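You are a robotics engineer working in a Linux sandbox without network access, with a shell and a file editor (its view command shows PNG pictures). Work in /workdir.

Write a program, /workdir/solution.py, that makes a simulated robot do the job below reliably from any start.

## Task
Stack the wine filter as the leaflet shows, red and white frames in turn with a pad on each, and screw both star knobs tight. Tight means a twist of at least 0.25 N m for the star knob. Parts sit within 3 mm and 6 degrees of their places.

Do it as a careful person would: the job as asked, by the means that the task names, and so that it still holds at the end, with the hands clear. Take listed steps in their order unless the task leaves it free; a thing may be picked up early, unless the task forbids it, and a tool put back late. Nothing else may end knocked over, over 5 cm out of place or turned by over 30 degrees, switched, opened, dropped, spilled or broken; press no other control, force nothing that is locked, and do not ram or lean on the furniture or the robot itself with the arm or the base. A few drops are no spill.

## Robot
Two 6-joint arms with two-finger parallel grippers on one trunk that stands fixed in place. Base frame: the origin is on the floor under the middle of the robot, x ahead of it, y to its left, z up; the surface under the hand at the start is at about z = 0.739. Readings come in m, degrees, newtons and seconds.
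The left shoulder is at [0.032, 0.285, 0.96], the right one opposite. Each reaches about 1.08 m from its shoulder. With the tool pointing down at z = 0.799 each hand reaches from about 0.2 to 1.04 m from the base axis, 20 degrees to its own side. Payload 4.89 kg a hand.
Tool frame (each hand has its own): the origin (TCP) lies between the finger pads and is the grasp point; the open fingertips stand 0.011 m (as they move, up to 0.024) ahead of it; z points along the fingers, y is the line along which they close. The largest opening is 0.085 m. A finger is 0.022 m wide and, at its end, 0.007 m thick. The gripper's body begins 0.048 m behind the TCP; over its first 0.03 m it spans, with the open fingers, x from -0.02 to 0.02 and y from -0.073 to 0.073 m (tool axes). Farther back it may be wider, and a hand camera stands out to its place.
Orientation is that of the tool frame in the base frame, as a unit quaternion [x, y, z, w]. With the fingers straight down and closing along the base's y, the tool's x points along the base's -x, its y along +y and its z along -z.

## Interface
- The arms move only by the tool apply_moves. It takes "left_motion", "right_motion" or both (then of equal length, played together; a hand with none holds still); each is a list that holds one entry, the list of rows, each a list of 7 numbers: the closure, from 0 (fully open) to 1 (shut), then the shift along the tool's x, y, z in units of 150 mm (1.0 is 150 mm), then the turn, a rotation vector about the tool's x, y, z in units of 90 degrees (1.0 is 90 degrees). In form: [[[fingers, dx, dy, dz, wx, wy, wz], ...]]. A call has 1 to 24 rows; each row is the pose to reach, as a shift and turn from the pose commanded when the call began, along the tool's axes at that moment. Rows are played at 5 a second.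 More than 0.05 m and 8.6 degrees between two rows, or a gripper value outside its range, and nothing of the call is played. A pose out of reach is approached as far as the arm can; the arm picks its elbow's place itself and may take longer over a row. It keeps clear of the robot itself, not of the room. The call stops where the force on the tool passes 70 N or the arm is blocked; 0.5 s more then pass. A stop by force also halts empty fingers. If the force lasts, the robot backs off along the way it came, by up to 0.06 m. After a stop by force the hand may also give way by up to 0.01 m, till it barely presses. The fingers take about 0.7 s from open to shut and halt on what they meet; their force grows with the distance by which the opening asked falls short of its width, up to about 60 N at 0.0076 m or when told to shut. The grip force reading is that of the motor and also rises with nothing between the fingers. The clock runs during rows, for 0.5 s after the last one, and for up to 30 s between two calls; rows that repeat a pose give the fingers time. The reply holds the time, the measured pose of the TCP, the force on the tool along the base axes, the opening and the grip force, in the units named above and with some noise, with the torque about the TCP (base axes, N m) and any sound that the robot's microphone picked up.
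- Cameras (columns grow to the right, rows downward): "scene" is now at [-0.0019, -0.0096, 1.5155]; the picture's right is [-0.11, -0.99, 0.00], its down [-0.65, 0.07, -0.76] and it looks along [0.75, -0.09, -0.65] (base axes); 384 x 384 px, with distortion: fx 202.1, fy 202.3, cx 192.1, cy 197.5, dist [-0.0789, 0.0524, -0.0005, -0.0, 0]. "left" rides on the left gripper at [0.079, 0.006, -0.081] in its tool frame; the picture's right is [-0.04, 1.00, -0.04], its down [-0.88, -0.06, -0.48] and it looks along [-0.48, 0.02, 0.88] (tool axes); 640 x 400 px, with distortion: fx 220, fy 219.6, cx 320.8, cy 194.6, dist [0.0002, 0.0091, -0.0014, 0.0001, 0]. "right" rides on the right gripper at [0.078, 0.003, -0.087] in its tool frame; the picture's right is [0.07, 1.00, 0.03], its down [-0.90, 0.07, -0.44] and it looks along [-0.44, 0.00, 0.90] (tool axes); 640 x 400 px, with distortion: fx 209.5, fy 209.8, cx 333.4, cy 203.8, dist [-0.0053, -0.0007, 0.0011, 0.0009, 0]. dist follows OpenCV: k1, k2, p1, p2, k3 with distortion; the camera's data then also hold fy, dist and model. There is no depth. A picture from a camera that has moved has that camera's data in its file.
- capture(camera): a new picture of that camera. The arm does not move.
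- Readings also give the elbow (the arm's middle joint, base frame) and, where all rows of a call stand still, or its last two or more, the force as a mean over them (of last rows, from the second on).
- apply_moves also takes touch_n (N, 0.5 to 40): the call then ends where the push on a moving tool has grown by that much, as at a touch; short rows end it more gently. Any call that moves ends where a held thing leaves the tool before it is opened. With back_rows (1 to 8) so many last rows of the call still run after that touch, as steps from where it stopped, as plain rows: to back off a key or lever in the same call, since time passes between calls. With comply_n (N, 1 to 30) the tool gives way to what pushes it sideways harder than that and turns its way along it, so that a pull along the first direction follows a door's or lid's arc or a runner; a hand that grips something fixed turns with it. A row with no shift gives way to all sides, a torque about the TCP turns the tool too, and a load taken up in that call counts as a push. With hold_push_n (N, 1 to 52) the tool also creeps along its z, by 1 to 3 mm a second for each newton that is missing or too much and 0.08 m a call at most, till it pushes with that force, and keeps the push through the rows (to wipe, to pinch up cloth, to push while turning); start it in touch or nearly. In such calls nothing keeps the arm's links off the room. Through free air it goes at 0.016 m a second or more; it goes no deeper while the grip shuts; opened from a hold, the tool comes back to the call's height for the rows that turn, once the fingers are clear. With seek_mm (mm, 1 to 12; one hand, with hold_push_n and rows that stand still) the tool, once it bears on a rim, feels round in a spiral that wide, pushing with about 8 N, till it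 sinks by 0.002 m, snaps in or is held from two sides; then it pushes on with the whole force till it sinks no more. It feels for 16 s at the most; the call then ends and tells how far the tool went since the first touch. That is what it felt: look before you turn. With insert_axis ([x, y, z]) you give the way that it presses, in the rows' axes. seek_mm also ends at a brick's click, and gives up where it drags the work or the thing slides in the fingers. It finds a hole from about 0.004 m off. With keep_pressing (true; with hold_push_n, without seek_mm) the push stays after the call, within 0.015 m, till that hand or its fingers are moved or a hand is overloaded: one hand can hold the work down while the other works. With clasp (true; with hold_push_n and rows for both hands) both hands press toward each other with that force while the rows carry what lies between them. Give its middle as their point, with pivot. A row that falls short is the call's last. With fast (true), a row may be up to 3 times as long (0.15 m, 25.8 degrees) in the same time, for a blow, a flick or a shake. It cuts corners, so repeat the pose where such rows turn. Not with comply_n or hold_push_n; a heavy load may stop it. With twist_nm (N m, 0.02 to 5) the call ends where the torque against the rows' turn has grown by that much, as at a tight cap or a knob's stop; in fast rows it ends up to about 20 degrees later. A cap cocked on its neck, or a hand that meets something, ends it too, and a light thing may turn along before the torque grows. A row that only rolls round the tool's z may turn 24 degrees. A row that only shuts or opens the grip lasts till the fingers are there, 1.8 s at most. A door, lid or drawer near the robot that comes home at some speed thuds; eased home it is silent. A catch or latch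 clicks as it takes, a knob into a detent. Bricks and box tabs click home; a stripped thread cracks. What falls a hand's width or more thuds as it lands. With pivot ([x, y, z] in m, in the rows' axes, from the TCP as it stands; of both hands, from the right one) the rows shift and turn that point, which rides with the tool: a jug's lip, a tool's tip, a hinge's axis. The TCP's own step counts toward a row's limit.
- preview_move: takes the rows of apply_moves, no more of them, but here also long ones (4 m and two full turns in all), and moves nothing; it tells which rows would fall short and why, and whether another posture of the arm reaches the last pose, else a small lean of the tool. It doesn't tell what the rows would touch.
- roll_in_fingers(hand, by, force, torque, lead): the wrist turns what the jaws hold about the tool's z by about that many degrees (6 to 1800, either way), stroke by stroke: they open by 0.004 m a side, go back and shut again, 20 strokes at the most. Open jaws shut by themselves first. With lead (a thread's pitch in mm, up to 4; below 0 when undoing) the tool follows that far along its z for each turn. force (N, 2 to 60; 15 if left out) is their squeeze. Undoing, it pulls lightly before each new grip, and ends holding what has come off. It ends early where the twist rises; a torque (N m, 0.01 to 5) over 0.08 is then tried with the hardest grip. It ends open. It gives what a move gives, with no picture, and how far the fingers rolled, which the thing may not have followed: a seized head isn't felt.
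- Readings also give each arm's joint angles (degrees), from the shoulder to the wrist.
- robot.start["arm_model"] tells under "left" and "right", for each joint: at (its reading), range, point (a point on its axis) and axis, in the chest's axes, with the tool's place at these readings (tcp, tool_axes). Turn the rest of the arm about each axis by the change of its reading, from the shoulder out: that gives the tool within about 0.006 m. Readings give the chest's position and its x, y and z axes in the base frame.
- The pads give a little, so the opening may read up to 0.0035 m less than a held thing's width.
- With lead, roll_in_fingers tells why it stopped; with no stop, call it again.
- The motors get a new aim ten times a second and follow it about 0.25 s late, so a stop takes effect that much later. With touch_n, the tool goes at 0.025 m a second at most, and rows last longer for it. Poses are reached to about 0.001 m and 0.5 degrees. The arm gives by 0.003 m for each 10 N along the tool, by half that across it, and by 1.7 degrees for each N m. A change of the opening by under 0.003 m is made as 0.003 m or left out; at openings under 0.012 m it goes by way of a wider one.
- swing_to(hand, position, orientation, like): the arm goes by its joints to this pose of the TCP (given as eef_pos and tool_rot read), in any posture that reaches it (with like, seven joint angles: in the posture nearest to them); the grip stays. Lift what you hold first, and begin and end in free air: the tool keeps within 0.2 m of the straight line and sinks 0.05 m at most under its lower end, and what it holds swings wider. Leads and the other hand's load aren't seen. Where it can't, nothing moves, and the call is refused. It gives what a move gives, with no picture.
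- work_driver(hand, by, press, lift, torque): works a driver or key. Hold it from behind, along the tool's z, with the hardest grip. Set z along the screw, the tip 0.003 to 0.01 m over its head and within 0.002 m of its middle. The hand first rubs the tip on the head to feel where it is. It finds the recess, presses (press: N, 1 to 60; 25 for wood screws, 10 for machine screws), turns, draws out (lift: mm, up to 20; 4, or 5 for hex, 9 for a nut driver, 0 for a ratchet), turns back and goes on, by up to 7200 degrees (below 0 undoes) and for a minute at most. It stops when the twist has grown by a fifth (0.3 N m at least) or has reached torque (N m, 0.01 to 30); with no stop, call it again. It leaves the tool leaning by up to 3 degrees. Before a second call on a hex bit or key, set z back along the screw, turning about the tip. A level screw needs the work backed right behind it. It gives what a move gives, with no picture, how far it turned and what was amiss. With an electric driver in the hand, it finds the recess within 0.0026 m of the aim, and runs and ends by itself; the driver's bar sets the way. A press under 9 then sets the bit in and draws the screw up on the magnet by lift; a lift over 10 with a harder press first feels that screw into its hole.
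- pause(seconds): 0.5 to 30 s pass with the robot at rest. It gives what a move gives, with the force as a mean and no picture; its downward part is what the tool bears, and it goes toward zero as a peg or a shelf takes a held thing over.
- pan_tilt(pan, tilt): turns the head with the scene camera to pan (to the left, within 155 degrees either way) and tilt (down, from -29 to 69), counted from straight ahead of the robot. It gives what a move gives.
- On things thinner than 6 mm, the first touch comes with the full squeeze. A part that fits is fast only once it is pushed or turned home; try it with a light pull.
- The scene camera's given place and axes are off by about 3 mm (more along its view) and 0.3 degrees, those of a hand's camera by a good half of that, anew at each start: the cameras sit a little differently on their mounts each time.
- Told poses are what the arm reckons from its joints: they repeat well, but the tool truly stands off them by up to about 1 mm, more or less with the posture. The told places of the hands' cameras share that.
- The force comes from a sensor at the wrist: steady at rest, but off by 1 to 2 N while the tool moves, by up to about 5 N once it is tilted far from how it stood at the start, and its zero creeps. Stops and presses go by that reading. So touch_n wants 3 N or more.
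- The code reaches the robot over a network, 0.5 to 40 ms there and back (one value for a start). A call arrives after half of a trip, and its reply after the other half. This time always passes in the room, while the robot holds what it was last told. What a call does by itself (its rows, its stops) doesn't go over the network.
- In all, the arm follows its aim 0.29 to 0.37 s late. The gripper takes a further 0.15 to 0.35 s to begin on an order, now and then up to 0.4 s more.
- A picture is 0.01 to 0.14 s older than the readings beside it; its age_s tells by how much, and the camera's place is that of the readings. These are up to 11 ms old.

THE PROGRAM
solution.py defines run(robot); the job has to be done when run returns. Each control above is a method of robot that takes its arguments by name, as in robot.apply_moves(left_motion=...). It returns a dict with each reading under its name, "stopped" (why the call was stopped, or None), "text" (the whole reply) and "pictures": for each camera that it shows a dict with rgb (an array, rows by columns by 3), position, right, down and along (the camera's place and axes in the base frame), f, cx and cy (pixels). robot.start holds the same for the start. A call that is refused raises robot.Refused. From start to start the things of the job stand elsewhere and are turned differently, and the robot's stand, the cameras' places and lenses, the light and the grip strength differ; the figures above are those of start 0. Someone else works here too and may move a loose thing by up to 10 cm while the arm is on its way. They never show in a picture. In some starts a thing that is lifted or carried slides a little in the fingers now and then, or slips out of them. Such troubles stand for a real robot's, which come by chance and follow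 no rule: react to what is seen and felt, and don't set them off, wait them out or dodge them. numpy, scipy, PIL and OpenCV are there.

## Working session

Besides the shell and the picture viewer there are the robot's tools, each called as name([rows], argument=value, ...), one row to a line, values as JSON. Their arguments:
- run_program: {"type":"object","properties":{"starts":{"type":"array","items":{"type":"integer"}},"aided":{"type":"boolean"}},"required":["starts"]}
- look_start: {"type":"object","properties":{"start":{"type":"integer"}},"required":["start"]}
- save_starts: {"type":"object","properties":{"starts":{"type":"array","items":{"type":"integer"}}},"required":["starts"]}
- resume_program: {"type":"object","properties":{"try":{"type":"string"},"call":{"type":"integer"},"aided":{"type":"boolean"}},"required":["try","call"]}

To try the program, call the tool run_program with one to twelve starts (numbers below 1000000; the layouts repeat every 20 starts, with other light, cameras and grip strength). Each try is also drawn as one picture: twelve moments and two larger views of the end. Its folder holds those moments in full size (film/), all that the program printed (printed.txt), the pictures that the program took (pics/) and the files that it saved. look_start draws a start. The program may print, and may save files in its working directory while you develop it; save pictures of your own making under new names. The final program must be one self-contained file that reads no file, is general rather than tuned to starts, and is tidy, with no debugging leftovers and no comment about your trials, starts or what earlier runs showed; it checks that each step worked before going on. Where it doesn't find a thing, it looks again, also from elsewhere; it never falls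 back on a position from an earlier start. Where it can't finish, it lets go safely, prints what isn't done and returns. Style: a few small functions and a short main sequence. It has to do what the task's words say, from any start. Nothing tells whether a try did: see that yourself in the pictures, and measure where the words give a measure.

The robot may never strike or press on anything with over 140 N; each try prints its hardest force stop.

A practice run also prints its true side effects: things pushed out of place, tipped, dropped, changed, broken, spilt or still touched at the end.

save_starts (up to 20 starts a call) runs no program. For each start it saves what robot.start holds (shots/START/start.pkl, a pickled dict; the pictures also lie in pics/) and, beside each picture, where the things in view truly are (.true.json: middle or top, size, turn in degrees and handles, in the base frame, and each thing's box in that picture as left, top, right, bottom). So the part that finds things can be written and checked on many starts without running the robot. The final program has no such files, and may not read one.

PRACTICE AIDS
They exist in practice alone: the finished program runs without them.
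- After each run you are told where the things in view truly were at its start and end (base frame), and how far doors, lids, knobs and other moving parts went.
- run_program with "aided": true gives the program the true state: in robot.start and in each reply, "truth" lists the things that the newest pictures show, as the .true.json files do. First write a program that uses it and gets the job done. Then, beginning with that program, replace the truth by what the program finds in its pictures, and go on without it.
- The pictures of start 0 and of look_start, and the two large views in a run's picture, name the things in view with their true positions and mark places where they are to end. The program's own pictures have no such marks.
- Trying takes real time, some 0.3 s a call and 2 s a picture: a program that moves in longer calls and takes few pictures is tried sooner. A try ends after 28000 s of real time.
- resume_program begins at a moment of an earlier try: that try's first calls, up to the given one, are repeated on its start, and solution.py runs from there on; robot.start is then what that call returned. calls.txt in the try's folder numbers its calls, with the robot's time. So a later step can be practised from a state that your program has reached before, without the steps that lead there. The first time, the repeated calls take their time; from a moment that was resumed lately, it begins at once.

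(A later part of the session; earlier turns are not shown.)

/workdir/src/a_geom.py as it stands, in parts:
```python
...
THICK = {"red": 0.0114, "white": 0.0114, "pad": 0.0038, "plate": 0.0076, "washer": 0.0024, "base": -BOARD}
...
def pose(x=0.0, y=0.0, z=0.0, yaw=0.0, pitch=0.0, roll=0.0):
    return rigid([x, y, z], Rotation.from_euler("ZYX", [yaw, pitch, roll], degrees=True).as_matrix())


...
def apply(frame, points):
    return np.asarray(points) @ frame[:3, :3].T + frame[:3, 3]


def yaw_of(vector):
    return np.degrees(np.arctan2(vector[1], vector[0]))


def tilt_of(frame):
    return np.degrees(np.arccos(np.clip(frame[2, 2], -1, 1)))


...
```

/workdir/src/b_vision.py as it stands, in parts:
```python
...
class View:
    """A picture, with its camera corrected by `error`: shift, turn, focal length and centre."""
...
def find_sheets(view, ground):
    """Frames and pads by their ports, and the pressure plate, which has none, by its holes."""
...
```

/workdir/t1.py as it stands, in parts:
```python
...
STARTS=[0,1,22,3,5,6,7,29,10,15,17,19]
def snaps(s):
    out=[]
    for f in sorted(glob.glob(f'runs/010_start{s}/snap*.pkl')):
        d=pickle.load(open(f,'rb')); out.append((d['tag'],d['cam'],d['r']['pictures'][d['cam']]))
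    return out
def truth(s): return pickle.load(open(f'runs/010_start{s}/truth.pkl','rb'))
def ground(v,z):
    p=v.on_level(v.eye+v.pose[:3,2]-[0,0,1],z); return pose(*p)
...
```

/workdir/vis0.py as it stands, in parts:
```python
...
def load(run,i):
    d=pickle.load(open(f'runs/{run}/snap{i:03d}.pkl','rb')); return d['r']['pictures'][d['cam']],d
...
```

```bash
cd /workdir; cat t1.py; cat lib0.py; cat lib1.py; cat reach.py; cat vis0.py; cat tab2.py
```

```text
exec(open('src/a_geom.py').read()+open('src/b_vision.py').read())
import pickle,glob,time,sys
STARTS=[0,1,22,3,5,6,7,29,10,15,17,19]
def snaps(s):
    out=[]
    for f in sorted(glob.glob(f'runs/010_start{s}/snap*.pkl')):
        d=pickle.load(open(f,'rb')); out.append((d['tag'],d['cam'],d['r']['pictures'][d['cam']]))
    return out
def truth(s): return pickle.load(open(f'runs/010_start{s}/truth.pkl','rb'))
def ground(v,z):
    p=v.on_level(v.eye+v.pose[:3,2]-[0,0,1],z); return pose(*p)
if __name__=='__main__':
  cal={}
  for s in STARTS:
    S=snaps(s); T=truth(s); B=[t for t in T if t['name']=='filter base'][0]; P=[t for t in T if t['name']=='filter pad'][0]
    c=[]
    for tag,h,p in S[:2]:
        v=View(p,np.zeros(9),1.0)
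        for both in squares(v,ground(v,0.767)):
            c+=[(round(support(v,f,EDGES['base'],0.002),2),f) for f in both]
    c.sort(key=lambda a:-a[0]); f=c[0][1]; base=pose(*f[:3,3],yaw_of(f[:3,0])%180-180)
    main=S[4][1]; touch=pickle.load(open(f'runs/010_start{s}/touch.pkl','rb'))[2]-0.0235
    obs=[]
    for tag,h,p in S[:9]:
        if tag=='cal' or h!=main:
            v=View(p,np.zeros(9),1.0)
            for f,g in squares(v,base):
                if apart(f,base)<0.03:
                    f=min((f@pose(yaw=a) for a in (0,90,180,270)),key=lambda f:norm(turn_of(inv(f)@base)))
                    obs.append((v,int(h!=main),*ports(v,f,0.002)))
    sl=np.array([.003]*3+[.2]*3+[.003,1,1])
    def mis(x):
        fr=at_height(base,touch)@pose(*x[:2]*.01,0,x[2]); r=[x[4:]]
        for v,k,n,uv in obs:
            v.correct(x[4+9*k:13+9*k]*sl); r.append((v.pixels(apply(fr,PORTS[n]*(1+.01*x[3])))-uv).ravel()/0.2)
        return np.concatenate(r)
    r=least_squares(mis,np.zeros(22)); x=r.x; fr=at_height(base,touch)@pose(*x[:2]*.01,0,x[2]); sc=1+.01*x[3]
    ts=(sum(B['size'])+sum(P['size'][:2]))/(0.152+0.115+0.101+0.128+0.081)
    print(s,[float(a) for a,_ in c[:4]],[len(o[2])*(1-2*o[1]) for o in obs],'rms %.2f'%(r.fun[18:].std()*.2),'scale %.4f true %.4f'%(sc,ts),np.round(x[4:13]*sl*([1e3]*3+[1]*3+[100,1,1]),1),np.round(apply(inv(fr),B['centre'])*1000/sc,1),np.round((np.array(B['foot_top_z'])-touch)*1000/sc,1))
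    cal[s]=(fr,sc,{main:x[4:13]*sl,('left' if main=='right' else 'right'):x[13:]*sl})
  pickle.dump(cal,open('cal.pkl','wb'))
import numpy as np, pickle, cv2
from scipy.spatial.transform import Rotation as Rot

def down(yaw=0.0, pitch=0.0):
    """tool down, camera on the robot's side for yaw 0; pitch>0 swings the fingers forward"""
    return (Rot.from_euler('z', yaw, degrees=True) * Rot.from_euler('y', -pitch, degrees=True) * Rot.from_quat([0,1,0,0])).as_matrix()

class Rb:
    def __init__(s, robot):
        s.r=robot; s.last=robot.start; s.grip={'left':0.,'right':0.}; s.n=0; s.log=[]
    def pose(s,h):
        return np.array(s.last[h+'_eef_pos']), Rot.from_quat(s.last[h+'_tool_rot']).as_matrix()
    def go(s,h,p,R=None,grip=None,step=0.04,ang=8,hold=0,**kw):
        if grip is not None: s.grip[h]=grip
        while True:
            p0,R0=s.pose(h)
            if R is None: R=R0
            d=R0.T@(np.array(p)-p0); w=Rot.from_matrix(R0.T@R).as_rotvec(degrees=True)
            n=int(max(1,np.ceil(np.linalg.norm(d)/step),np.ceil(np.linalg.norm(w)/ang)))
            rows=[[s.grip[h],*(d*i/n/0.15),*(w*i/n/90)] for i in range(1,min(n,24)+1)]
            rows=(rows+[rows[-1]]*hold)[:24]
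            s.last=s.r.apply_moves(**{h+'_motion':[[list(map(float,r)) for r in rows]]},**kw)
            if s.last['stopped']: print('STOP',s.last['stopped'][:70])
            if n<=24 or s.last['stopped']: break
        return s.last
    def snap(s,c,tag=''):
        r=s.r.capture(camera=c)
        pickle.dump({'tag':tag,'cam':c,'r':dict(r),'last':{k:v for k,v in s.last.items() if k!='pictures'}},open(f'snap{s.n:03d}.pkl','wb')); s.n+=1
        return r
from scipy.optimize import least_squares
XC={'left':[4.16,1.77,-1.54,0.25,0.01,0.04,-0.19,-0.64,-1.39,-0.05],'right':[1.5,0.21,-0.4,-0.03,-0.13,-0.08,0,0,0,0]}
def camT(c): return np.array(c['position']),np.stack([c['right'],c['down'],c['along']],1)
def proj(c,P):
    P=np.asarray(P,float)-c['position']
    x=P@c['right'];y=P@c['down'];z=P@c['along']
    x=x/z;y=y/z
    k1,k2,p1,p2,k3=c['dist']; r2=x*x+y*y; g=1+k1*r2+k2*r2*r2+k3*r2**3
    return np.stack([c['cx']+c['f']*(x*g+2*p1*x*y+p2*(r2+2*x*x)),c['cy']+c['fy']*(y*g+p1*(r2+2*y*y)+2*p2*x*y)],-1)
def plane(c,ctr,ex,ey,half,res):
    u=np.arange(-half,half+1e-9,res)
    P=np.array(ctr)+u[None,:,None]*np.array(ex)+u[:,None,None]*np.array(ey)
    m=proj(c,P).astype(np.float32)
    return cv2.remap(c['rgb'],m[...,0],m[...,1],cv2.INTER_CUBIC)
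def dot(c,P,R,r=0.003,search=0.006,res=0.00025):
    uv=proj(c,P)
    if not(8<uv[0]<632 and 8<uv[1]<392) or (P-c['position'])@c['along']<0.02: return None
    hw=r*1.6; n=int(round(hw/res)); m=int(round(search/res))
    im=plane(c,P,R[:,0],R[:,1],(n+m)*res,res).astype(np.float32)[...,0]
    g=np.arange(-n,n+1)*res; rr=np.hypot(g[:,None],g[None])
    T=np.clip((rr-r)/0.001,-.5,.5).astype(np.float32)
    S=cv2.matchTemplate(im,T,cv2.TM_CCOEFF_NORMED,mask=(rr<=hw).astype(np.float32)); S=np.nan_to_num(S,posinf=0,neginf=0)
    j,i=np.unravel_index(S[1:-1,1:-1].argmax(),(2*m-1,2*m-1)); j+=1;i+=1
    if S[j,i]<0.8: return None
    dx=(S[j,i-1]-S[j,i+1])/(2*(S[j,i-1]+S[j,i+1]-2*S[j,i])); dy=(S[j-1,i]-S[j+1,i])/(2*(S[j-1,i]+S[j+1,i]-2*S[j,i]))
    return proj(c,P+R@[(i+dx-m)*res,(j+dy-m)*res,0])
D=0.0347;H=0.052
M=np.array([[D,D,0],[-D,D,0],[-D,-D,0],[D,-D,0],[H,0,0],[-H,0,0]])
def fit(c,p,R,idx=range(6),sp=0.003,sa=3):
    obs=[(j,dot(c,p+R@M[j],R,0.003 if j<4 else 0.0045)) for j in idx]; obs=[o for o in obs if o[1] is not None]
    f=lambda x:(p+x[:3],Rot.from_rotvec(x[3:],degrees=True).as_matrix()@R)
    def res(x):
        q,Q=f(x)
        return np.concatenate([(proj(c,q+Q@M[j])-uv)/(0.1 if j<4 else 0.5) for j,uv in obs]+[x[:3]/sp,x[3:]/sa])
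    r=least_squares(res,np.zeros(6),x_scale=[1e-3]*3+[1]*3)
    print('  fit',[j for j,_ in obs],np.round(r.x[:3]*1000,1),np.round(r.x[3:],1),np.round(r.fun[:-6],0))
    return f(r.x)
def Rz(a): return Rot.from_euler('z',a,degrees=True).as_matrix()
def Ry(a): return Rot.from_euler('y',a,degrees=True).as_matrix()
FLIP=np.diag([1.,-1,-1]); Z=np.array([0,0,1.])
def cl(w): return float(np.clip(1-w/0.0853,0,1))
class R2(Rb):
    def look(s,h,tag=''):
        r=s.snap(h,tag); c=r['pictures'][h]; s.truth=r.get('truth')
        x=np.array(XC[h]); p,R=camT(c); Rt=s.pose(h)[1]
        p=p+Rt@x[:3]*1e-3; R=R@Rot.from_rotvec(x[3:6],degrees=True).as_matrix()
        return dict(c,position=p,right=R[:,0],down=R[:,1],along=R[:,2],f=c['f']*(1+x[6]/100),fy=c['fy']*(1+x[6]/100),cx=c['cx']+x[7],cy=c['cy']+x[8])
    def st(s,h,t=''):
        r=s.last; print('  ',t,r[h+'_eef_pos'],'F',r[h+'_contact_force'],'T',r[h+'_ft_torque'],'w',r[h+'_width'],r[h+'_gripper_force'],[ (k,r[k]) for k in r if not k.startswith(('left','right','chest','head','stopped')) and k not in('text','clock','truth','pictures','stopped')])
    def fine(s,h,p,R,n=2):
        for i in range(n): s.go(h,p,R,hold=1)
        q,Q=s.pose(h); print('   err',np.round((q-p)*1000,1),np.round(Rot.from_matrix(Q@R.T).as_rotvec(degrees=True),2))
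    def up(s,h,z):
        p,R=s.pose(h); s.go(h,[p[0],p[1],z],R)
BC=np.array([0.63775,0.01643,0.7705]); BR=Rz(-84)
def pick(b,h,p,R,off,depth,wopen,wshut,idx=range(6),spin=0):
    G=lambda p,R:(p+R@[off,0,0.024-depth],R@Rz(spin)@FLIP)
    g,Q=G(p,R); b.go(h,[*g[:2],0.93],Q,grip=cl(0.07))
    b.go(h,g+0.04*Z-Q[:,0]*(0.02 if off==0 else -0.01),Q,hold=1)
    p,R=fit(b.look(h,'pre'),p,R,idx,**({} if len(idx)>2 else dict(sp=np.array([3e-3,3e-3,1e-4]),sa=np.array([.1,.1,3]))))
    g,Q=G(p,R); b.go(h,g-0.02*Q[:,2],Q,grip=cl(wopen),hold=4); b.st(h,'above')
    b.go(h,g,Q,step=0.004,touch_n=5); b.st(h,'down')
    b.go(h,g,Q,grip=cl(wshut),hold=6); b.st(h,'shut')
    t,Q=b.pose(h); hp,hR=Q.T@(p-t),Q.T@R
    b.go(h,t+0.03*Z,Q,step=0.01); b.up(h,0.92); b.st(h,'lifted')
    return hp,hR
def insert(b,h,hp,hR,ztop,thick,flip,wopen,idx=range(6),zmin=0):
    TR=BR@Rz(180*flip)
    def T(z): Q=TR@hR.T; return BC+z*Z-Q@hp,Q
    b.go(h,*T(0.125)); b.go(h,*T(0.083+thick+0.006),hold=1)
    t,Q=b.pose(h); p,R=fit(b.look(h,'held'),t+Q@hp,Q@hR,idx,**({} if len(idx)>2 else dict(sp=np.array([3e-3,3e-3,3e-4]),sa=np.array([.3,.3,3])))); hp,hR=Q.T@(p-t),Q.T@R
    print('   inhand',np.round(hp*1000,1),np.round(Rot.from_matrix(hR@FLIP).as_rotvec(degrees=True),1))
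    b.fine(h,*T(0.083+thick+0.003))
    b.go(h,*T(0.083+thick-0.008),step=0.0015,touch_n=4); b.st(h,'in')
    t,Q=b.pose(h); fit(b.look(h,'in'),t+Q@hp,Q@hR,idx)
    if not b.last['stopped']: b.go(h,*T(max(zmin,ztop-0.002)),step=0.003,touch_n=6); b.st(h,'home')
    t,Q=b.pose(h); print('   top at',round(((t+Q@hp)-BC)[2]*1000,1),'want',ztop*1000)
    b.go(h,t,Q,grip=cl(wopen),hold=5); b.st(h,'open'); b.up(h,0.92)
    b.go(h,*b.pose(h),grip=0,hold=4)
    fit(b.look(h,'done'),BC+ztop*Z,BR,idx)
import numpy as np
from tab2 import truth
from lib0 import down
def stretch(h,p,R):
    sg=1 if h=='left' else -1
    W=np.array(p)-0.242*R[:,2]-[0.06,0.42*sg,0.96]
    az=np.arctan2(W[1],W[0])+sg*np.arcsin(0.127/np.hypot(*W[:2]))
    n=np.array([-np.sin(az),np.cos(az),0])
    a=np.cross(R[:,2],n); a/=np.linalg.norm(a)
    C=W-0.1*a+sg*0.127*n
    return np.linalg.norm(C)
if __name__=='__main__':
  print(stretch('left',[0.5294,0.1839,1.0038],down()), np.sqrt(.425**2+.392**2+2*.425*.392*np.cos(np.radians(104.98))))
  for s in range(20):
    T=truth(s); out=[]
    if s==0: T.append(dict(name='filter base',centre=[0.815,-0.081,0]))
    for t in sorted(T,key=lambda t:t['name']):
        z={'filter base':0.885}.get(t['name'],0.80)
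        if t['name'][:2] in('gr','wi'): continue
        v=[stretch(h,[*t['centre'][:2],z],down()) for h in('left','right')]
        if t['name']=='filter base': ok=[x<0.81 for x in v]; out.append('BASE %.3f %.3f'%tuple(v))
        elif not any(o and x<0.81 for o,x in zip(ok,v)): out.append('%s(%.3f %.3f y%d)'%(t['name'][:9],*v,t['yaw']))
    print(s,*out)
import numpy as np, cv2, pickle
def proj(c,P):
    P=np.asarray(P,float)-c['position']
    x=P@c['right'];y=P@c['down'];z=P@c['along']
    x=x/z;y=y/z
    k1,k2,p1,p2,k3=c['dist']; r2=x*x+y*y; g=1+k1*r2+k2*r2*r2+k3*r2**3
    return np.stack([c['cx']+c['f']*(x*g+2*p1*x*y+p2*(r2+2*x*x)),c['cy']+c['fy']*(y*g+p1*(r2+2*y*y)+2*p2*x*y)],-1)
def ortho(c,ctr,yaw,half,res):
    a=np.radians(yaw); ex=np.array([np.cos(a),np.sin(a),0]); ey=np.array([-np.sin(a),np.cos(a),0])
    u=np.arange(-half[0],half[0]+1e-9,res); v=np.arange(half[1],-half[1]-1e-9,-res)
    P=np.array(ctr)+u[None,:,None]*ex+v[:,None,None]*ey
    m=proj(c,P).astype(np.float32)
    return cv2.remap(c['rgb'],m[...,0],m[...,1],cv2.INTER_CUBIC)
def grid(im,half,res,st=0.01):
    im=im.copy(); h,w=im.shape[:2]
    for k in range(-20,21):
        for j in range(-20,21):
            x=int(round((k*st+half[0])/res)); y=int(round((j*st+half[1])/res))
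            cv2.circle(im,(x,y),2 if k==0 or j==0 else 1,(0,255,0),-1)
    return im
def load(run,i):
    d=pickle.load(open(f'runs/{run}/snap{i:03d}.pkl','rb')); return d['r']['pictures'][d['cam']],d
from scipy.spatial.transform import Rotation as Rot
def camT(c): return np.array(c['position']),np.stack([c['right'],c['down'],c['along']],1)
def corr(c,x,h='left',s=2):
    st=pickle.load(open(f'shots/{s}/start.pkl','rb')); x=np.array(x,float)
    Rt=np.array(st['arm_model'][h]['tool_axes']).T; Rm=Rt.T@camT(st['pictures'][h])[1]
    p,R=camT(c); p=p+R@Rm.T@x[:3]*1e-3; R=R@Rot.from_rotvec(x[3:6],degrees=True).as_matrix()
    return dict(c,position=p,right=R[:,0],down=R[:,1],along=R[:,2],f=c['f']*(1+x[6]/100),fy=c['fy']*(1+x[6]/100),cx=c['cx']+x[7],cy=c['cy']+x[8],dist=c['dist']+[x[9]/100,0,0,0,0])
def plane(c,ctr,ex,ey,half,res):
    u=np.arange(-half[0],half[0]+1e-9,res); v=np.arange(half[1],-half[1]-1e-9,-res)
    P=np.array(ctr)+u[None,:,None]*np.array(ex)+v[:,None,None]*np.array(ey)
    m=proj(c,P).astype(np.float32)
    return cv2.remap(c['rgb'],m[...,0],m[...,1],cv2.INTER_CUBIC)
import json,glob,pickle,sys
import numpy as np
def truth(s):
    th={}
    for c in ['scene','left','right']:
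        for t in json.load(open(f'shots/{s}/pics/000_{c}.true.json'))['things']:
            th[(t['name'],tuple(t['centre']))]=t
    return [th[k] for k in sorted(th)]
if __name__=='__main__':
  names=set(); keys=set()
  for s in map(int,sys.argv[1:]):
    T=truth(s)
    for t in T: names.add(t['name']); keys|=set(t)
    b=[t for t in T if t['name']=='filter base']
    print(s,'base',(b[0]['centre'],b[0]['yaw'],b[0]['size'][0]) if b else None)
    print('    ',' '.join(f"{t['name'][:1]}({t['centre'][0]:.2f},{t['centre'][1]:.2f},y{t['yaw']:.0f},t{t['tilt']})" for t in T if t['name'][:3] in('red','whi','sta','pre')), [t['tilt'] for t in T if t['name'] in ('filter pad','washer') and t['tilt']])
  print(names,keys)
```

```bash
cd /workdir; cat ex7.py; cat ex6.py; cat ex5.py; cat mont2.py; ls runs; nproc; python3 -c "
import pickle
T=pickle.load(open('runs/010_start1/truth.pkl','rb'))
for t in T: print(t)
"
```

```text
def stretch(h,p,R):
    sg=1 if h=='left' else -1
    W=np.array(p)-0.242*R[:,2]-[0.06,0.42*sg,0.96]
    az=np.arctan2(W[1],W[0])+sg*np.arcsin(0.127/np.hypot(*W[:2]))
    n=np.array([-np.sin(az),np.cos(az),0])
    a=np.cross(R[:,2],n); a/=np.linalg.norm(a)
    return np.linalg.norm(W-0.1*a+sg*0.127*n)
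def run(robot):
    b=Rb(robot); T={}
    def note(r):
        for t in r['truth']: T[(t['name'],tuple(np.round(t['centre'],2)))]=t
    note(robot.start)
    def shot(h,p,R,tag):
        p=np.array(p,float); sh=np.array([0.06,0.42 if h=='left' else -0.42,p[2]])
        while stretch(h,p,R)>0.808 or stretch(h,[p[0],p[1],0.92],R)>0.812: p+=(sh-p)*0.01
        if p[2]<0.88: b.go(h,[p[0],p[1],0.92],R)
        b.go(h,p,R,hold=1,step=0.048); note(b.snap(h,tag))
        if p[2]<0.88: b.go(h,[p[0],p[1],0.92],R)
    for h,sg in sorted((('left',1),('right',-1)),key=lambda a:abs(robot.start[a[0]+'_eef_pos'][1])): shot(h,[0.70,0.17*sg,0.97],down(),'find')
    B=[t for t in T.values() if t['name']=='filter base'][0]; yaw=B['yaw']+90
    Rb_=Rot.from_euler('z',yaw,degrees=True).as_matrix(); C=np.array(B['centre'])+Rb_@[0.0103,0,0]; C[2]=B['foot_top_z'][0]+0.0175
    h,o,sg=('left','right',1) if C[1]>0 else ('right','left',-1)
    W=lambda *v:C+Rb_@np.array(v)
    for x,y in((0.1,0.33),(-0.1,0.33)): shot(o,W(x,-sg*y,0.14),down(yaw),'survey')
    b.go(o,[0.45,-0.45*sg,1.0],down())
    for x,y,z,a in((0.04,0.1,0.12,0),(0.04,-0.1,0.12,0),(0,0.02,0.12,90),(0.04,0,0.2,0),(0,-0.02,0.12,-90)): shot(h,W(x,y,z),down(yaw+a),'cal')
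    b.go(h,W(0,0,0.12),down(yaw-90),grip=1,hold=4); b.go(h,W(0,0,0.03),down(yaw-90)); b.go(h,W(0,0,0.017),down(yaw-90),step=0.0008,touch_n=3); pickle.dump(b.last[h+'_eef_pos'],open('touch.pkl','wb'))
    b.go(h,W(0,0,0.13),down(yaw-90))
    for x,y in((0.1,0),(0.1,0.33),(-0.1,0.33),(-0.1,0)): shot(h,W(x,sg*y,0.14),down(yaw),'survey')
    shot(h,W(0.12,0,0.26),down(yaw,40),'leaflet')
    for t in [t for t in T.values() if t['name'] in('star knob','pressure plate')]+[t for t in T.values() if t['name']=='washer'][:1]:
        a=yaw+(0 if t['name']!='pressure plate' else (t['yaw']-yaw)%180-90)
        R=down(a); shot(h,np.array(t['centre'])-0.03*R[:,0]+[0,0,0.125],R,t['name'])
    pickle.dump(list(T.values()),open('truth.pkl','wb'))
    if abs(C[0]-0.638)<0.003 and abs(C[1]-0.016)<0.003:
        b.go(h,[0.55,0.1,0.95],down())
        for rows in [[[0,0,0,0,0,0,0]]*2]*4+[[[0,0,0,s*i*0.02,0,0,0] for i in range(1,5)] for s in(1,1,-1,-1,1,1,-1,-1)]+[[[0,s*0.002,0,0,0,0,0]]*2 for s in(1,1,1,-1,-1,-1)]:
            r=robot.apply_moves(**{h+'_motion':[rows]}); print(rows[-1][1:4],r[h+'_eef_pos'],r[h+'_tool_rot'])
        for i in range(3): r=robot.pause(seconds=1); print(r[h+'_eef_pos'],r[h+'_tool_rot'])
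def run(robot):
    global BC,BR
    b=R2(robot); BR=Rz(-84.16); h='left'
    b.go('right',[0.45,-0.42,1.02],down())
    hp,hR=pick(b,h,np.array([0.758,0.373,0.765]),Rz(91-180),0,0.009,0.027,0.0)
    TR=BR
    def T(z,dx=0): Q=TR@hR.T; return BC+z*Z-Q@hp+dx*BR[:,1],Q
    b.go(h,*T(0.125)); b.fine(h,*T(0.098)); 
    for z in (0.08,0.04):
        b.go(h,*T(z),step=0.0015,touch_n=4)
        for dx in (0.7,1.4,2.1,2.8,0,-0.7,-1.4,-2.1,-2.8,0):
            r=b.go(h,*T(z,dx/1000),hold=1); t,Q=b.pose(h)
            print(z,dx,np.round(BR.T@(t+Q@hp-BC)*1000,1),np.round(BR.T@r[h+'_contact_force'],1))
    b.go(h,*T(0.011),step=0.003,touch_n=6); b.go(h,*b.pose(h),grip=cl(0.022),hold=4); b.up(h,0.92)
    b.go(h,*b.pose(h),grip=0,hold=4); fit(b.look(h,'done'),BC+0.0115*Z,BR)
    Q=down(2)
    b.go(h,[0.519,0,0.92],Q,grip=cl(0.05)); b.go(h,[0.539,0,0.82],Q,hold=1); b.look(h)
    b.go(h,[0.519,0,0.81],Q);b.go(h,[0.519,0,0.769+0.0225-0.013],Q,step=0.004,touch_n=5); b.go(h,*b.pose(h),grip=cl(0.026),hold=5); b.st(h,'shut')
    b.up(h,0.92); rod=BC-H*BR[:,0]; zb=0.0225+0.012
    b.go(h,rod+0.15*Z,Q); b.fine(h,rod+(0.087+zb)*Z,Q); b.look(h)
    b.go(h,rod+(0.070+zb)*Z,Q,step=0.001,touch_n=4); b.st(h,'on'); print('bottom at',b.pose(h)[0][2]-zb-BC[2])
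    for i in range(3):
        b.last=r=robot.roll_in_fingers(hand=h,by=720,force=20,torque=0.35,lead=2.0); print(r['clock'],r['stopped'],[l for l in r['text'].split('\n') if not l.startswith(('left_','right_','chest','head','clock'))]); b.st(h); b.look(h); print([t for t in b.truth if t['name']=='star knob' and t['centre'][2]>0.8])
    b.go(h,*b.pose(h),grip=cl(0.05),hold=3); b.up(h,0.94)
    # flip
    k=np.array([0.476,-0.09,0.750]); Q=down(53-60,30); t=k+0.001*Z-Q[:,2]*0.0225+Rz(-7)@[0.003,0,0]
    b.go(h,t+0.15*Z,Q); b.go(h,t+0.04*Z,Q); b.go(h,t,Q,step=0.004,touch_n=5); b.go(h,*b.pose(h),grip=cl(0.026),hold=5); b.st(h,'shut'); b.look(h)
    hp=Q.T@(k-t); b.go(h,t+0.06*Z,Q)
    Q=down(-90,30); k=np.array([0.44,0.05,0.744+0.018]); b.go(h,k+0.06*Z-Q@hp,Q)
    Q=down(-90,-60); b.go(h,k+0.04*Z-Q@hp,Q); b.go(h,k-0.004*Z-Q@hp,Q,step=0.002,touch_n=4); b.st(h,'set'); print(b.last[h+'_joint angles'],b.pose(h)[0]+Q@hp)
    b.go(h,*b.pose(h),grip=cl(0.06),hold=5); b.up(h,0.85); b.go(h,k+[0.02,0,0.06],down(0),hold=1); b.look(h);  print([t for t in b.truth if t['name']=='star knob'])
    b.go(h,k+[0,0.02,0.06],down(90),hold=1); b.look(h)
def run(robot):
    global BC,BR
    b=R2(robot); BR=Rz(-84.16); h='right'
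    hp,hR=pick(b,h,np.array([0.759,-0.426,0.755]),Rz(72),0,0.009,0.027,0.0)
    TR=BR@Rz(180)
    def T(z,dx=0): Q=TR@hR.T; return BC+z*Z-Q@hp+dx*BR[:,1],Q
    b.go(h,*T(0.125)); b.fine(h,*T(0.098)); 
    for z in (0.08,0.066):
        b.go(h,*T(z),step=0.0015,touch_n=4)
        for dx in (0.5,1,1.5,2,2.5,3,0,-0.5,-1,-1.5,-2,-2.5,-3,0):
            r=b.go(h,*T(z,dx/1000),hold=2); t,Q=b.pose(h)
            print(z,dx,np.round(BR.T@(t+Q@hp-BC)*1000,1),np.round(BR.T@r[h+'_contact_force'],1))
    b.go(h,*T(0.055),step=0.003,touch_n=6); b.go(h,*b.pose(h),grip=cl(0.022),hold=4); b.up(h,0.92)
    hp,hR=pick(b,h,np.array([0.765,-0.183,0.766]),Rz(-153),-0.056,0.007,0.042,0.02)
    insert(b,h,hp,hR,0.0605,0.0038,1,0.036)
    hp,hR=pick(b,h,np.array([0.764,0.007,0.760]),Rz(-43),0,-0.003,0.035,0.0,idx=[4,5],spin=-90)
    insert(b,h,hp,hR,0.068,0.007,0,0.03,idx=[4,5])
    for p,sg in (([0.688,-0.101,0.763],1),([0.664,0.149,0.763],-1)):
        p=np.array(p); Q=down(6)
        b.go(h,[p[0],p[1],0.92],Q,grip=cl(0.04)); b.go(h,p+[0.02,0,0.05],Q,hold=1); c=b.look(h)
        uv=dot(c,p,np.eye(3),0.0045); x=least_squares(lambda x:proj(c,p+[*x,0])-uv,[0,0],x_scale=1e-3).x; p[:2]+=x; print('washer',x)
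        b.go(h,p+[0,0,0.04],Q); b.go(h,p+[0,0,0.0235-0.005],Q,step=0.003,touch_n=5); b.go(h,*b.pose(h),grip=cl(0.0205),hold=5); b.st(h,'shut')
        hp=Q.T@(p-b.pose(h)[0]); hp[1]=0
        b.up(h,0.92); rod=BC+sg*H*BR[:,0]
        b.go(h,rod+0.13*Z-Q@hp,Q); b.fine(h,rod+0.089*Z-Q@hp,Q); b.look(h)
        b.go(h,rod+0.070*Z-Q@hp,Q,step=0.0015,touch_n=4); b.st(h,'home'); b.look(h)
        b.go(h,*b.pose(h),grip=cl(0.035),hold=4); b.up(h,0.92)
    b.go(h,[0.519,0,0.92],down(-58),grip=cl(0.06)); b.go(h,[0.529,-0.017,0.82],down(-58),hold=1); b.look(h)
import sys,cv2,numpy as np
# usage: out cols scale rot files
out,cols,sc,rot=sys.argv[1],int(sys.argv[2]),float(sys.argv[3]),int(sys.argv[4])
ims=[cv2.imread(f) for f in sys.argv[5:]]
ims=[cv2.resize(i[::-1,::-1] if rot else i,(int(640*sc),int(400*sc)),interpolation=cv2.INTER_CUBIC if sc>1 else cv2.INTER_AREA) for i in ims]
for i,f in zip(ims,sys.argv[5:]): cv2.putText(i,f.split('/')[-1],(3,12),0,0.45,(0,255,0),1)
while len(ims)%cols: ims.append(ims[0]*0)
cv2.imwrite(out,np.vstack([np.hstack(ims[i:i+cols]) for i in range(0,len(ims),cols)]))
002_start1
003_start2
005_start2
006_start2
007_start2
008_start2
009_start2
010_start0
010_start1
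010_start10
010_start15
010_start17
010_start19
010_start22
010_start29
010_start3
010_start5
010_start6
010_start7
2
{'name': 'red filter frame', 'centre': [0.697, 0.518, 0.753], 'size': [0.13, 0.082, 0.012], 'yaw': -31.0, 'tilt': 0, 'foot_top_z': [0.747, 0.759]}
{'name': 'filter pad', 'centre': [0.712, 0.39, 0.758], 'size': [0.13, 0.082, 0.004], 'yaw': -173.0, 'tilt': 0, 'foot_top_z': [0.756, 0.76]}
{'name': 'white filter frame', 'centre': [1.022, -0.13, 0.753], 'size': [0.13, 0.082, 0.012], 'yaw': 165.0, 'tilt': 0, 'foot_top_z': [0.747, 0.759]}
{'name': 'filter pad', 'centre': [0.787, -0.034, 0.758], 'size': [0.13, 0.082, 0.004], 'yaw': -161.0, 'tilt': 0, 'foot_top_z': [0.756, 0.76]}
{'name': 'red filter frame', 'centre': [0.915, 0.631, 0.748], 'size': [0.13, 0.082, 0.012], 'yaw': 17.0, 'tilt': 6, 'foot_top_z': [0.738, 0.759]}
{'name': 'filter pad', 'centre': [0.88, 0.421, 0.758], 'size': [0.13, 0.082, 0.004], 'yaw': -180.0, 'tilt': 0, 'foot_top_z': [0.756, 0.76]}
{'name': 'white filter frame', 'centre': [0.747, -0.196, 0.752], 'size': [0.13, 0.082, 0.012], 'yaw': 16.0, 'tilt': 8, 'foot_top_z': [0.737, 0.767]}
{'name': 'filter pad', 'centre': [0.953, 0.002, 0.758], 'size': [0.13, 0.082, 0.004], 'yaw': -149.0, 'tilt': 0, 'foot_top_z': [0.756, 0.76]}
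{'name': 'pressure plate', 'centre': [0.924, 0.218, 0.76], 'size': [0.13, 0.082, 0.025], 'yaw': 144.0, 'tilt': 0, 'foot_top_z': [0.747, 0.772]}
{'name': 'washer', 'centre': [0.82, 0.322, 0.756], 'size': [0.023, 0.023, 0.002], 'yaw': -80.0, 'tilt': 0, 'foot_top_z': [0.755, 0.757]}
{'name': 'washer', 'centre': [0.864, 0.073, 0.756], 'size': [0.023, 0.023, 0.002], 'yaw': -58.0, 'tilt': 0, 'foot_top_z': [0.755, 0.757]}
{'name': 'star knob', 'centre': [0.629, 0.233, 0.751], 'size': [0.036, 0.031, 0.026], 'yaw': 160.0, 'tilt': 180, 'foot_top_z': [0.738, 0.763]}
{'name': 'star knob', 'centre': [0.687, 0.122, 0.751], 'size': [0.036, 0.031, 0.026], 'yaw': 170.0, 'tilt': 0, 'foot_top_z': [0.738, 0.763]}
{'name': 'filter base', 'centre': [0.789, 0.186, 0.799], 'size': [0.155, 0.117, 0.103], 'yaw': -80.0, 'tilt': 0, 'foot_top_z': [0.747, 0.85]}
{'name': 'grey plastic board', 'centre': [0.833, 0.194, 0.747], 'size': [0.742, 0.296, 0.019], 'yaw': -80.0, 'tilt': 0, 'foot_top_z': [0.738, 0.756]}
{'name': 'wine filter leaflet', 'centre': [1.095, 0.241, 0.87], 'size': [0.42, 0.193, 0.265], 'yaw': -80.0, 'tilt': 0, 'foot_top_z': [0.738, 1.003]}
```

View /workdir/start0/pics/000_scene.png

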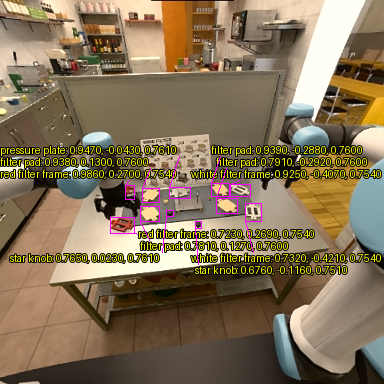

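```bash
cd /workdir; ls runs/010_start1/pics | head -30; python3 mont2.py m.png 4 0.7 1 $(ls runs/010_start1/pics/*.png | tail -18 | head -20)
```

```text
000_left.json
000_left.png
000_right.json
000_right.png
000_scene.json
000_scene.png
002_right.json
002_right.png
004_left.json
004_left.png
007_right.json
007_right.png
009_right.json
009_right.png
013_left.json
013_left.png
015_left.json
015_left.png
018_left.json
018_left.png
020_left.json
020_left.png
023_left.json
023_left.png
030_left.json
030_left.png
033_left.json
033_left.png
035_left.json
035_left.png
```

View /workdir/m.png

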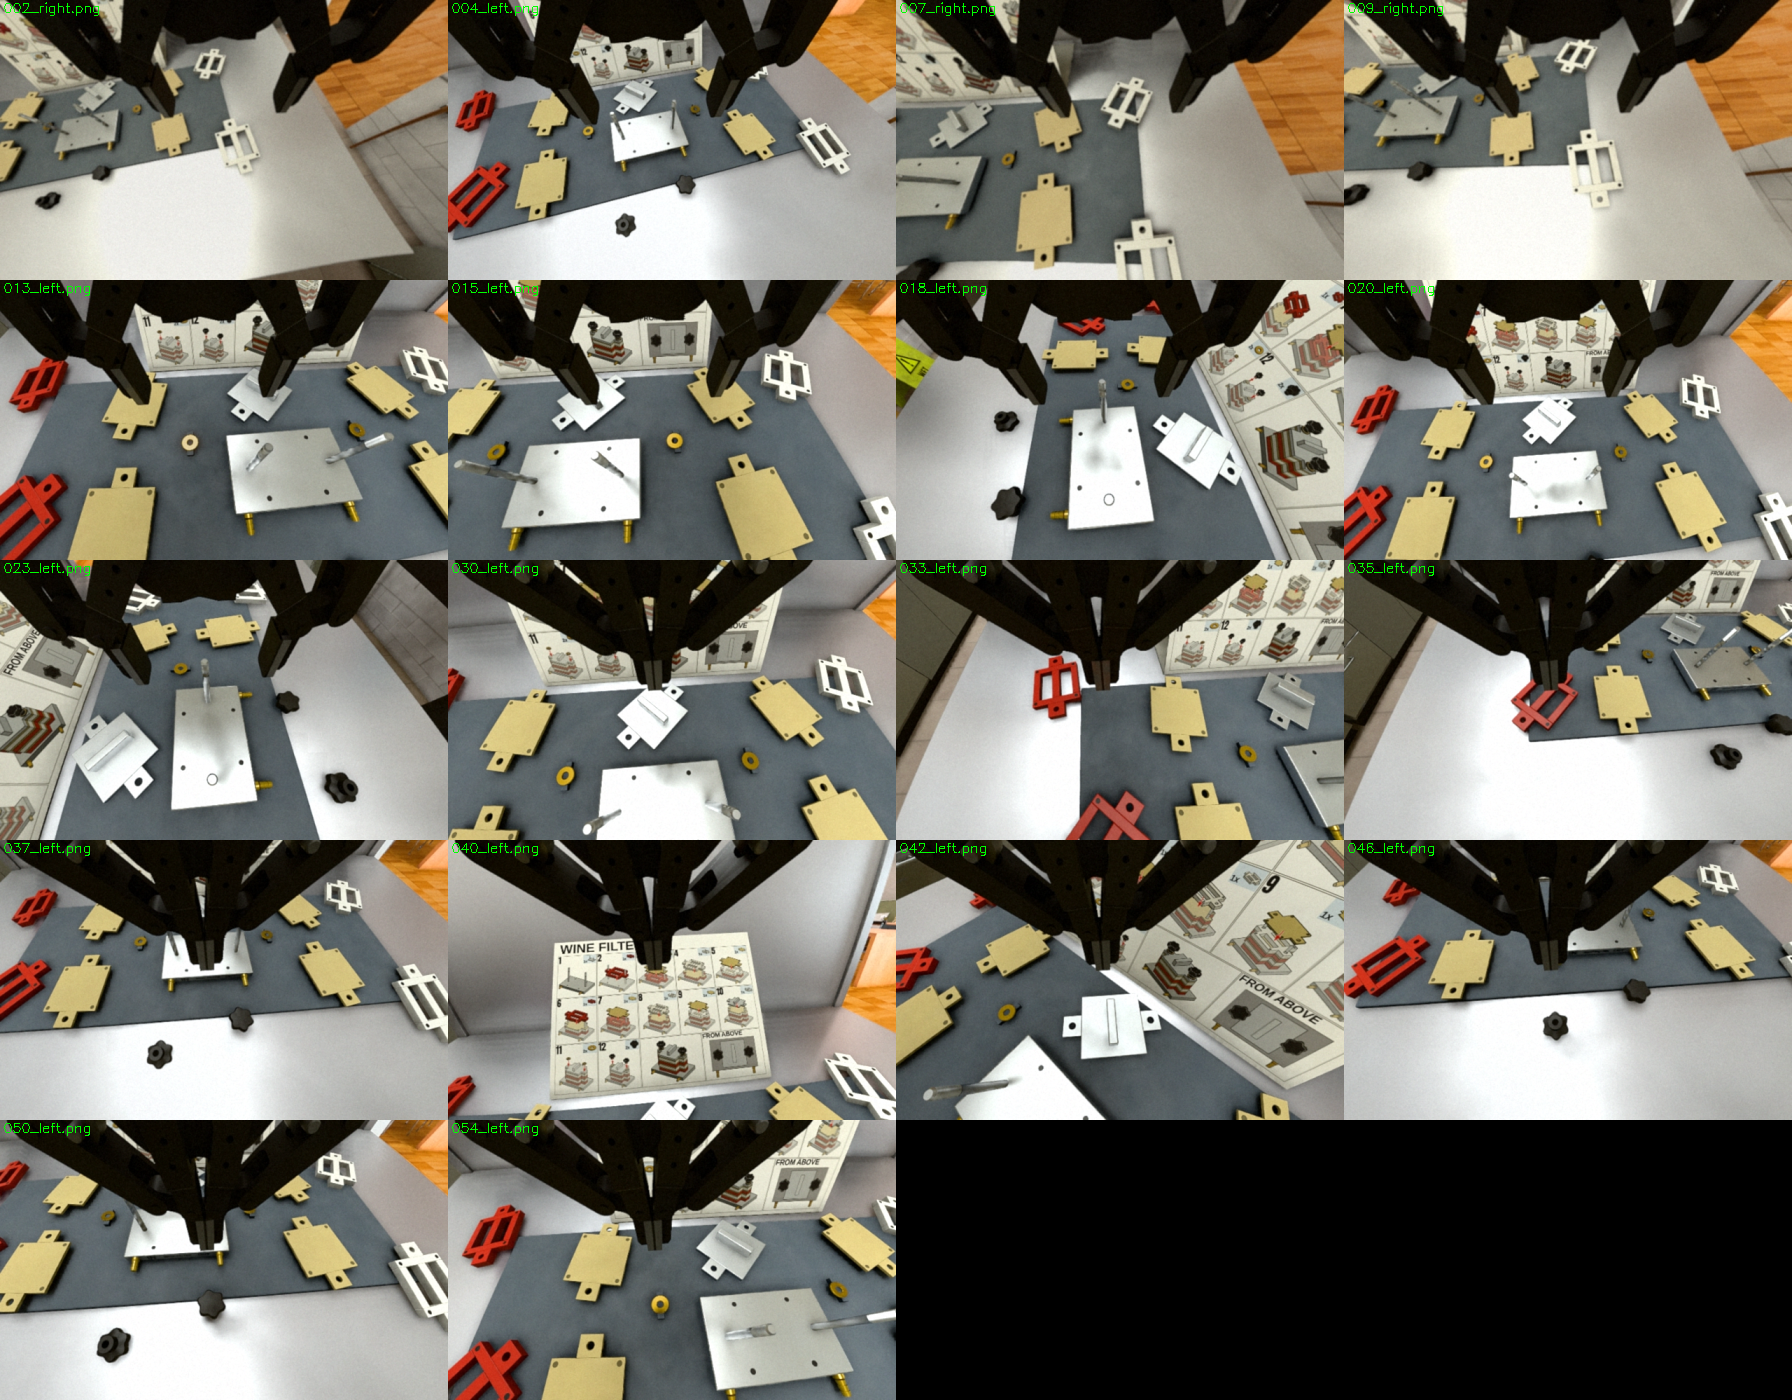

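```bash
cd /workdir; cat > t2.py <<'EOF'
from t1 import *
cal=pickle.load(open('cal.pkl','rb'))
NAME={'red filter frame':'red','white filter frame':'white','filter pad':'pad','pressure plate':'plate','washer':'washer','star knob':'knob'}
def top(t,sc):
    k=NAME[t['name']]; c=np.array(t['centre'])
    if k=='plate': c[2]+=-t['size'][2]/2+THICK[k]*sc
    elif k!='knob': c[2]+=THICK[k]*sc/2
    return c
if __name__=='__main__':
  for s in map(int,sys.argv[1:]) if sys.argv[1:] else STARTS:
    base,sc,err=cal[s]; T=[t for t in truth(s) if NAME.get(t['name']) in('red','white','pad','plate')]
    hits=[[] for t in T]; bad=[]; t0=time.time(); n=0
    for i,(tag,h,p) in enumerate(snaps(s)):
        if tag=='leaflet': continue
        v=View(p,err[h],sc); n+=1
        for th in find_sheets(v,ground(v,base[2,3]-0.008)):
            d=[norm((top(t,sc)-th.pose[:3,3])[:2]) for t in T]; j=int(np.argmin(d))
            dy=(yaw_of(th.pose[:3,0])-T[j]['yaw']+90)%180-90
            if d[j]<0.02 and NAME[T[j]['name']]==th.kind and abs(dy)<10: hits[j].append((i,norm(top(T[j],sc)-th.pose[:3,3])*1000,abs(tilt_of(th.pose)-T[j]['tilt'])))
            else: bad.append((i,th.kind,NAME[T[j]['name']],round(d[j],3),round(dy),np.round(apply(inv(base),th.pose[:3,3]),2).tolist()))
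    print(s,'%.2fs'%((time.time()-t0)/n),*['%s:%d(%.1f,%.0f)'%(NAME[t['name']],len(h),max([a[1] for a in h]+[0]),max([a[2] for a in h]+[0])) for t,h in zip(T,hits)])
    for b in bad: print('     bad',*b)
EOF
python3 t2.py
```

```text
0 0.53s red:2(1.9,0) pad:10(1.9,0) white:2(2.1,1) pad:6(1.5,1) red:4(4.7,0) pad:6(3.2,0) white:2(0.9,1) pad:4(1.8,0) plate:5(2.4,2)
1 1.40s red:0(0.0,0) pad:6(1.6,0) white:2(3.0,0) pad:8(2.7,1) red:1(1.8,0) pad:5(1.7,0) white:2(2.9,1) pad:2(1.4,0) plate:8(4.1,2)
     bad 17 pad plate 0.128 -44 [0.0, -0.0, 0.0]
22 0.35s red:1(0.9,0) pad:5(0.9,0) white:3(1.2,1) pad:5(1.2,1) red:3(1.5,0) pad:6(1.3,0) white:1(0.4,0) pad:3(1.5,0) plate:9(3.7,3)
3 1.49s red:1(1.1,0) pad:6(1.1,0) white:1(0.8,0) pad:5(0.7,0) red:1(0.8,0) pad:4(0.7,0) white:3(1.6,1) pad:4(1.3,0) plate:7(1.4,2)
5 0.42s red:4(3.9,1) pad:8(4.1,0) white:1(1.1,0) pad:7(2.0,0) red:2(5.5,1) pad:3(3.3,0) white:1(1.6,0) pad:3(1.9,0) plate:8(2.7,2)
6 1.82s red:1(2.0,0) pad:5(1.4,0) white:1(1.3,0) pad:6(1.8,0) red:1(1.2,0) pad:6(1.5,0) white:4(1.6,0) pad:3(1.6,0) plate:9(4.7,3)
     bad 4 white pad 0.001 0 [-0.22, -0.05, -0.0]
     bad 5 white pad 0.001 0 [0.22, -0.04, -0.0]
     bad 5 pad plate 0.13 -21 [0.0, 0.0, 0.0]
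     bad 9 white plate 0.13 -21 [0.0, 0.0, -0.0]
     bad 15 plate plate 0.012 10 [0.04, 0.12, -0.02]
     bad 17 pad plate 0.13 -21 [0.0, 0.0, -0.0]
7 0.38s red:1(0.5,1) pad:7(0.8,0) white:1(3.7,0) pad:7(3.6,0) red:1(0.9,1) pad:7(2.3,0) white:2(4.1,0) pad:4(3.8,0) plate:9(4.1,2)
29 1.21s red:2(1.9,0) pad:8(2.8,0) white:1(1.3,0) pad:6(1.5,0) red:3(2.4,0) pad:4(2.1,0) white:1(0.6,0) pad:4(1.9,0) plate:8(6.1,3)
10 0.57s red:1(1.5,0) pad:5(2.1,0) white:0(0.0,0) pad:5(1.0,0) red:1(1.1,0) pad:6(1.9,0) white:5(2.2,0) pad:5(1.5,0) plate:8(6.6,3)
15 0.35s red:3(0.7,1) pad:8(1.4,0) white:0(0.0,0) pad:5(1.0,0) red:1(0.5,0) pad:2(1.3,0) white:1(0.7,0) pad:6(0.6,0) plate:7(2.3,2)
17 0.24s red:2(0.3,0) pad:7(0.9,0) white:1(0.9,0) pad:7(0.9,0) red:3(0.8,0) pad:6(0.8,0) white:2(1.3,0) pad:6(2.0,0) plate:9(4.3,2)
19 1.49s red:2(1.7,0) pad:5(1.3,0) white:2(2.5,0) pad:7(2.8,0) red:3(2.1,0) pad:5(1.8,0) white:2(2.3,0) pad:4(3.2,0) plate:6(15.5,3)
     bad 4 pad plate 0.164 24 [-0.0, -0.0, 0.0]
     bad 5 pad plate 0.164 24 [-0.0, -0.0, -0.0]
     bad 8 white plate 0.164 24 [0.0, 0.0, 0.0]
     bad 14 plate pad 0.112 -2 [-0.17, 0.22, -0.01]
     bad 15 white pad 0.001 0 [-0.21, -0.05, -0.0]
```

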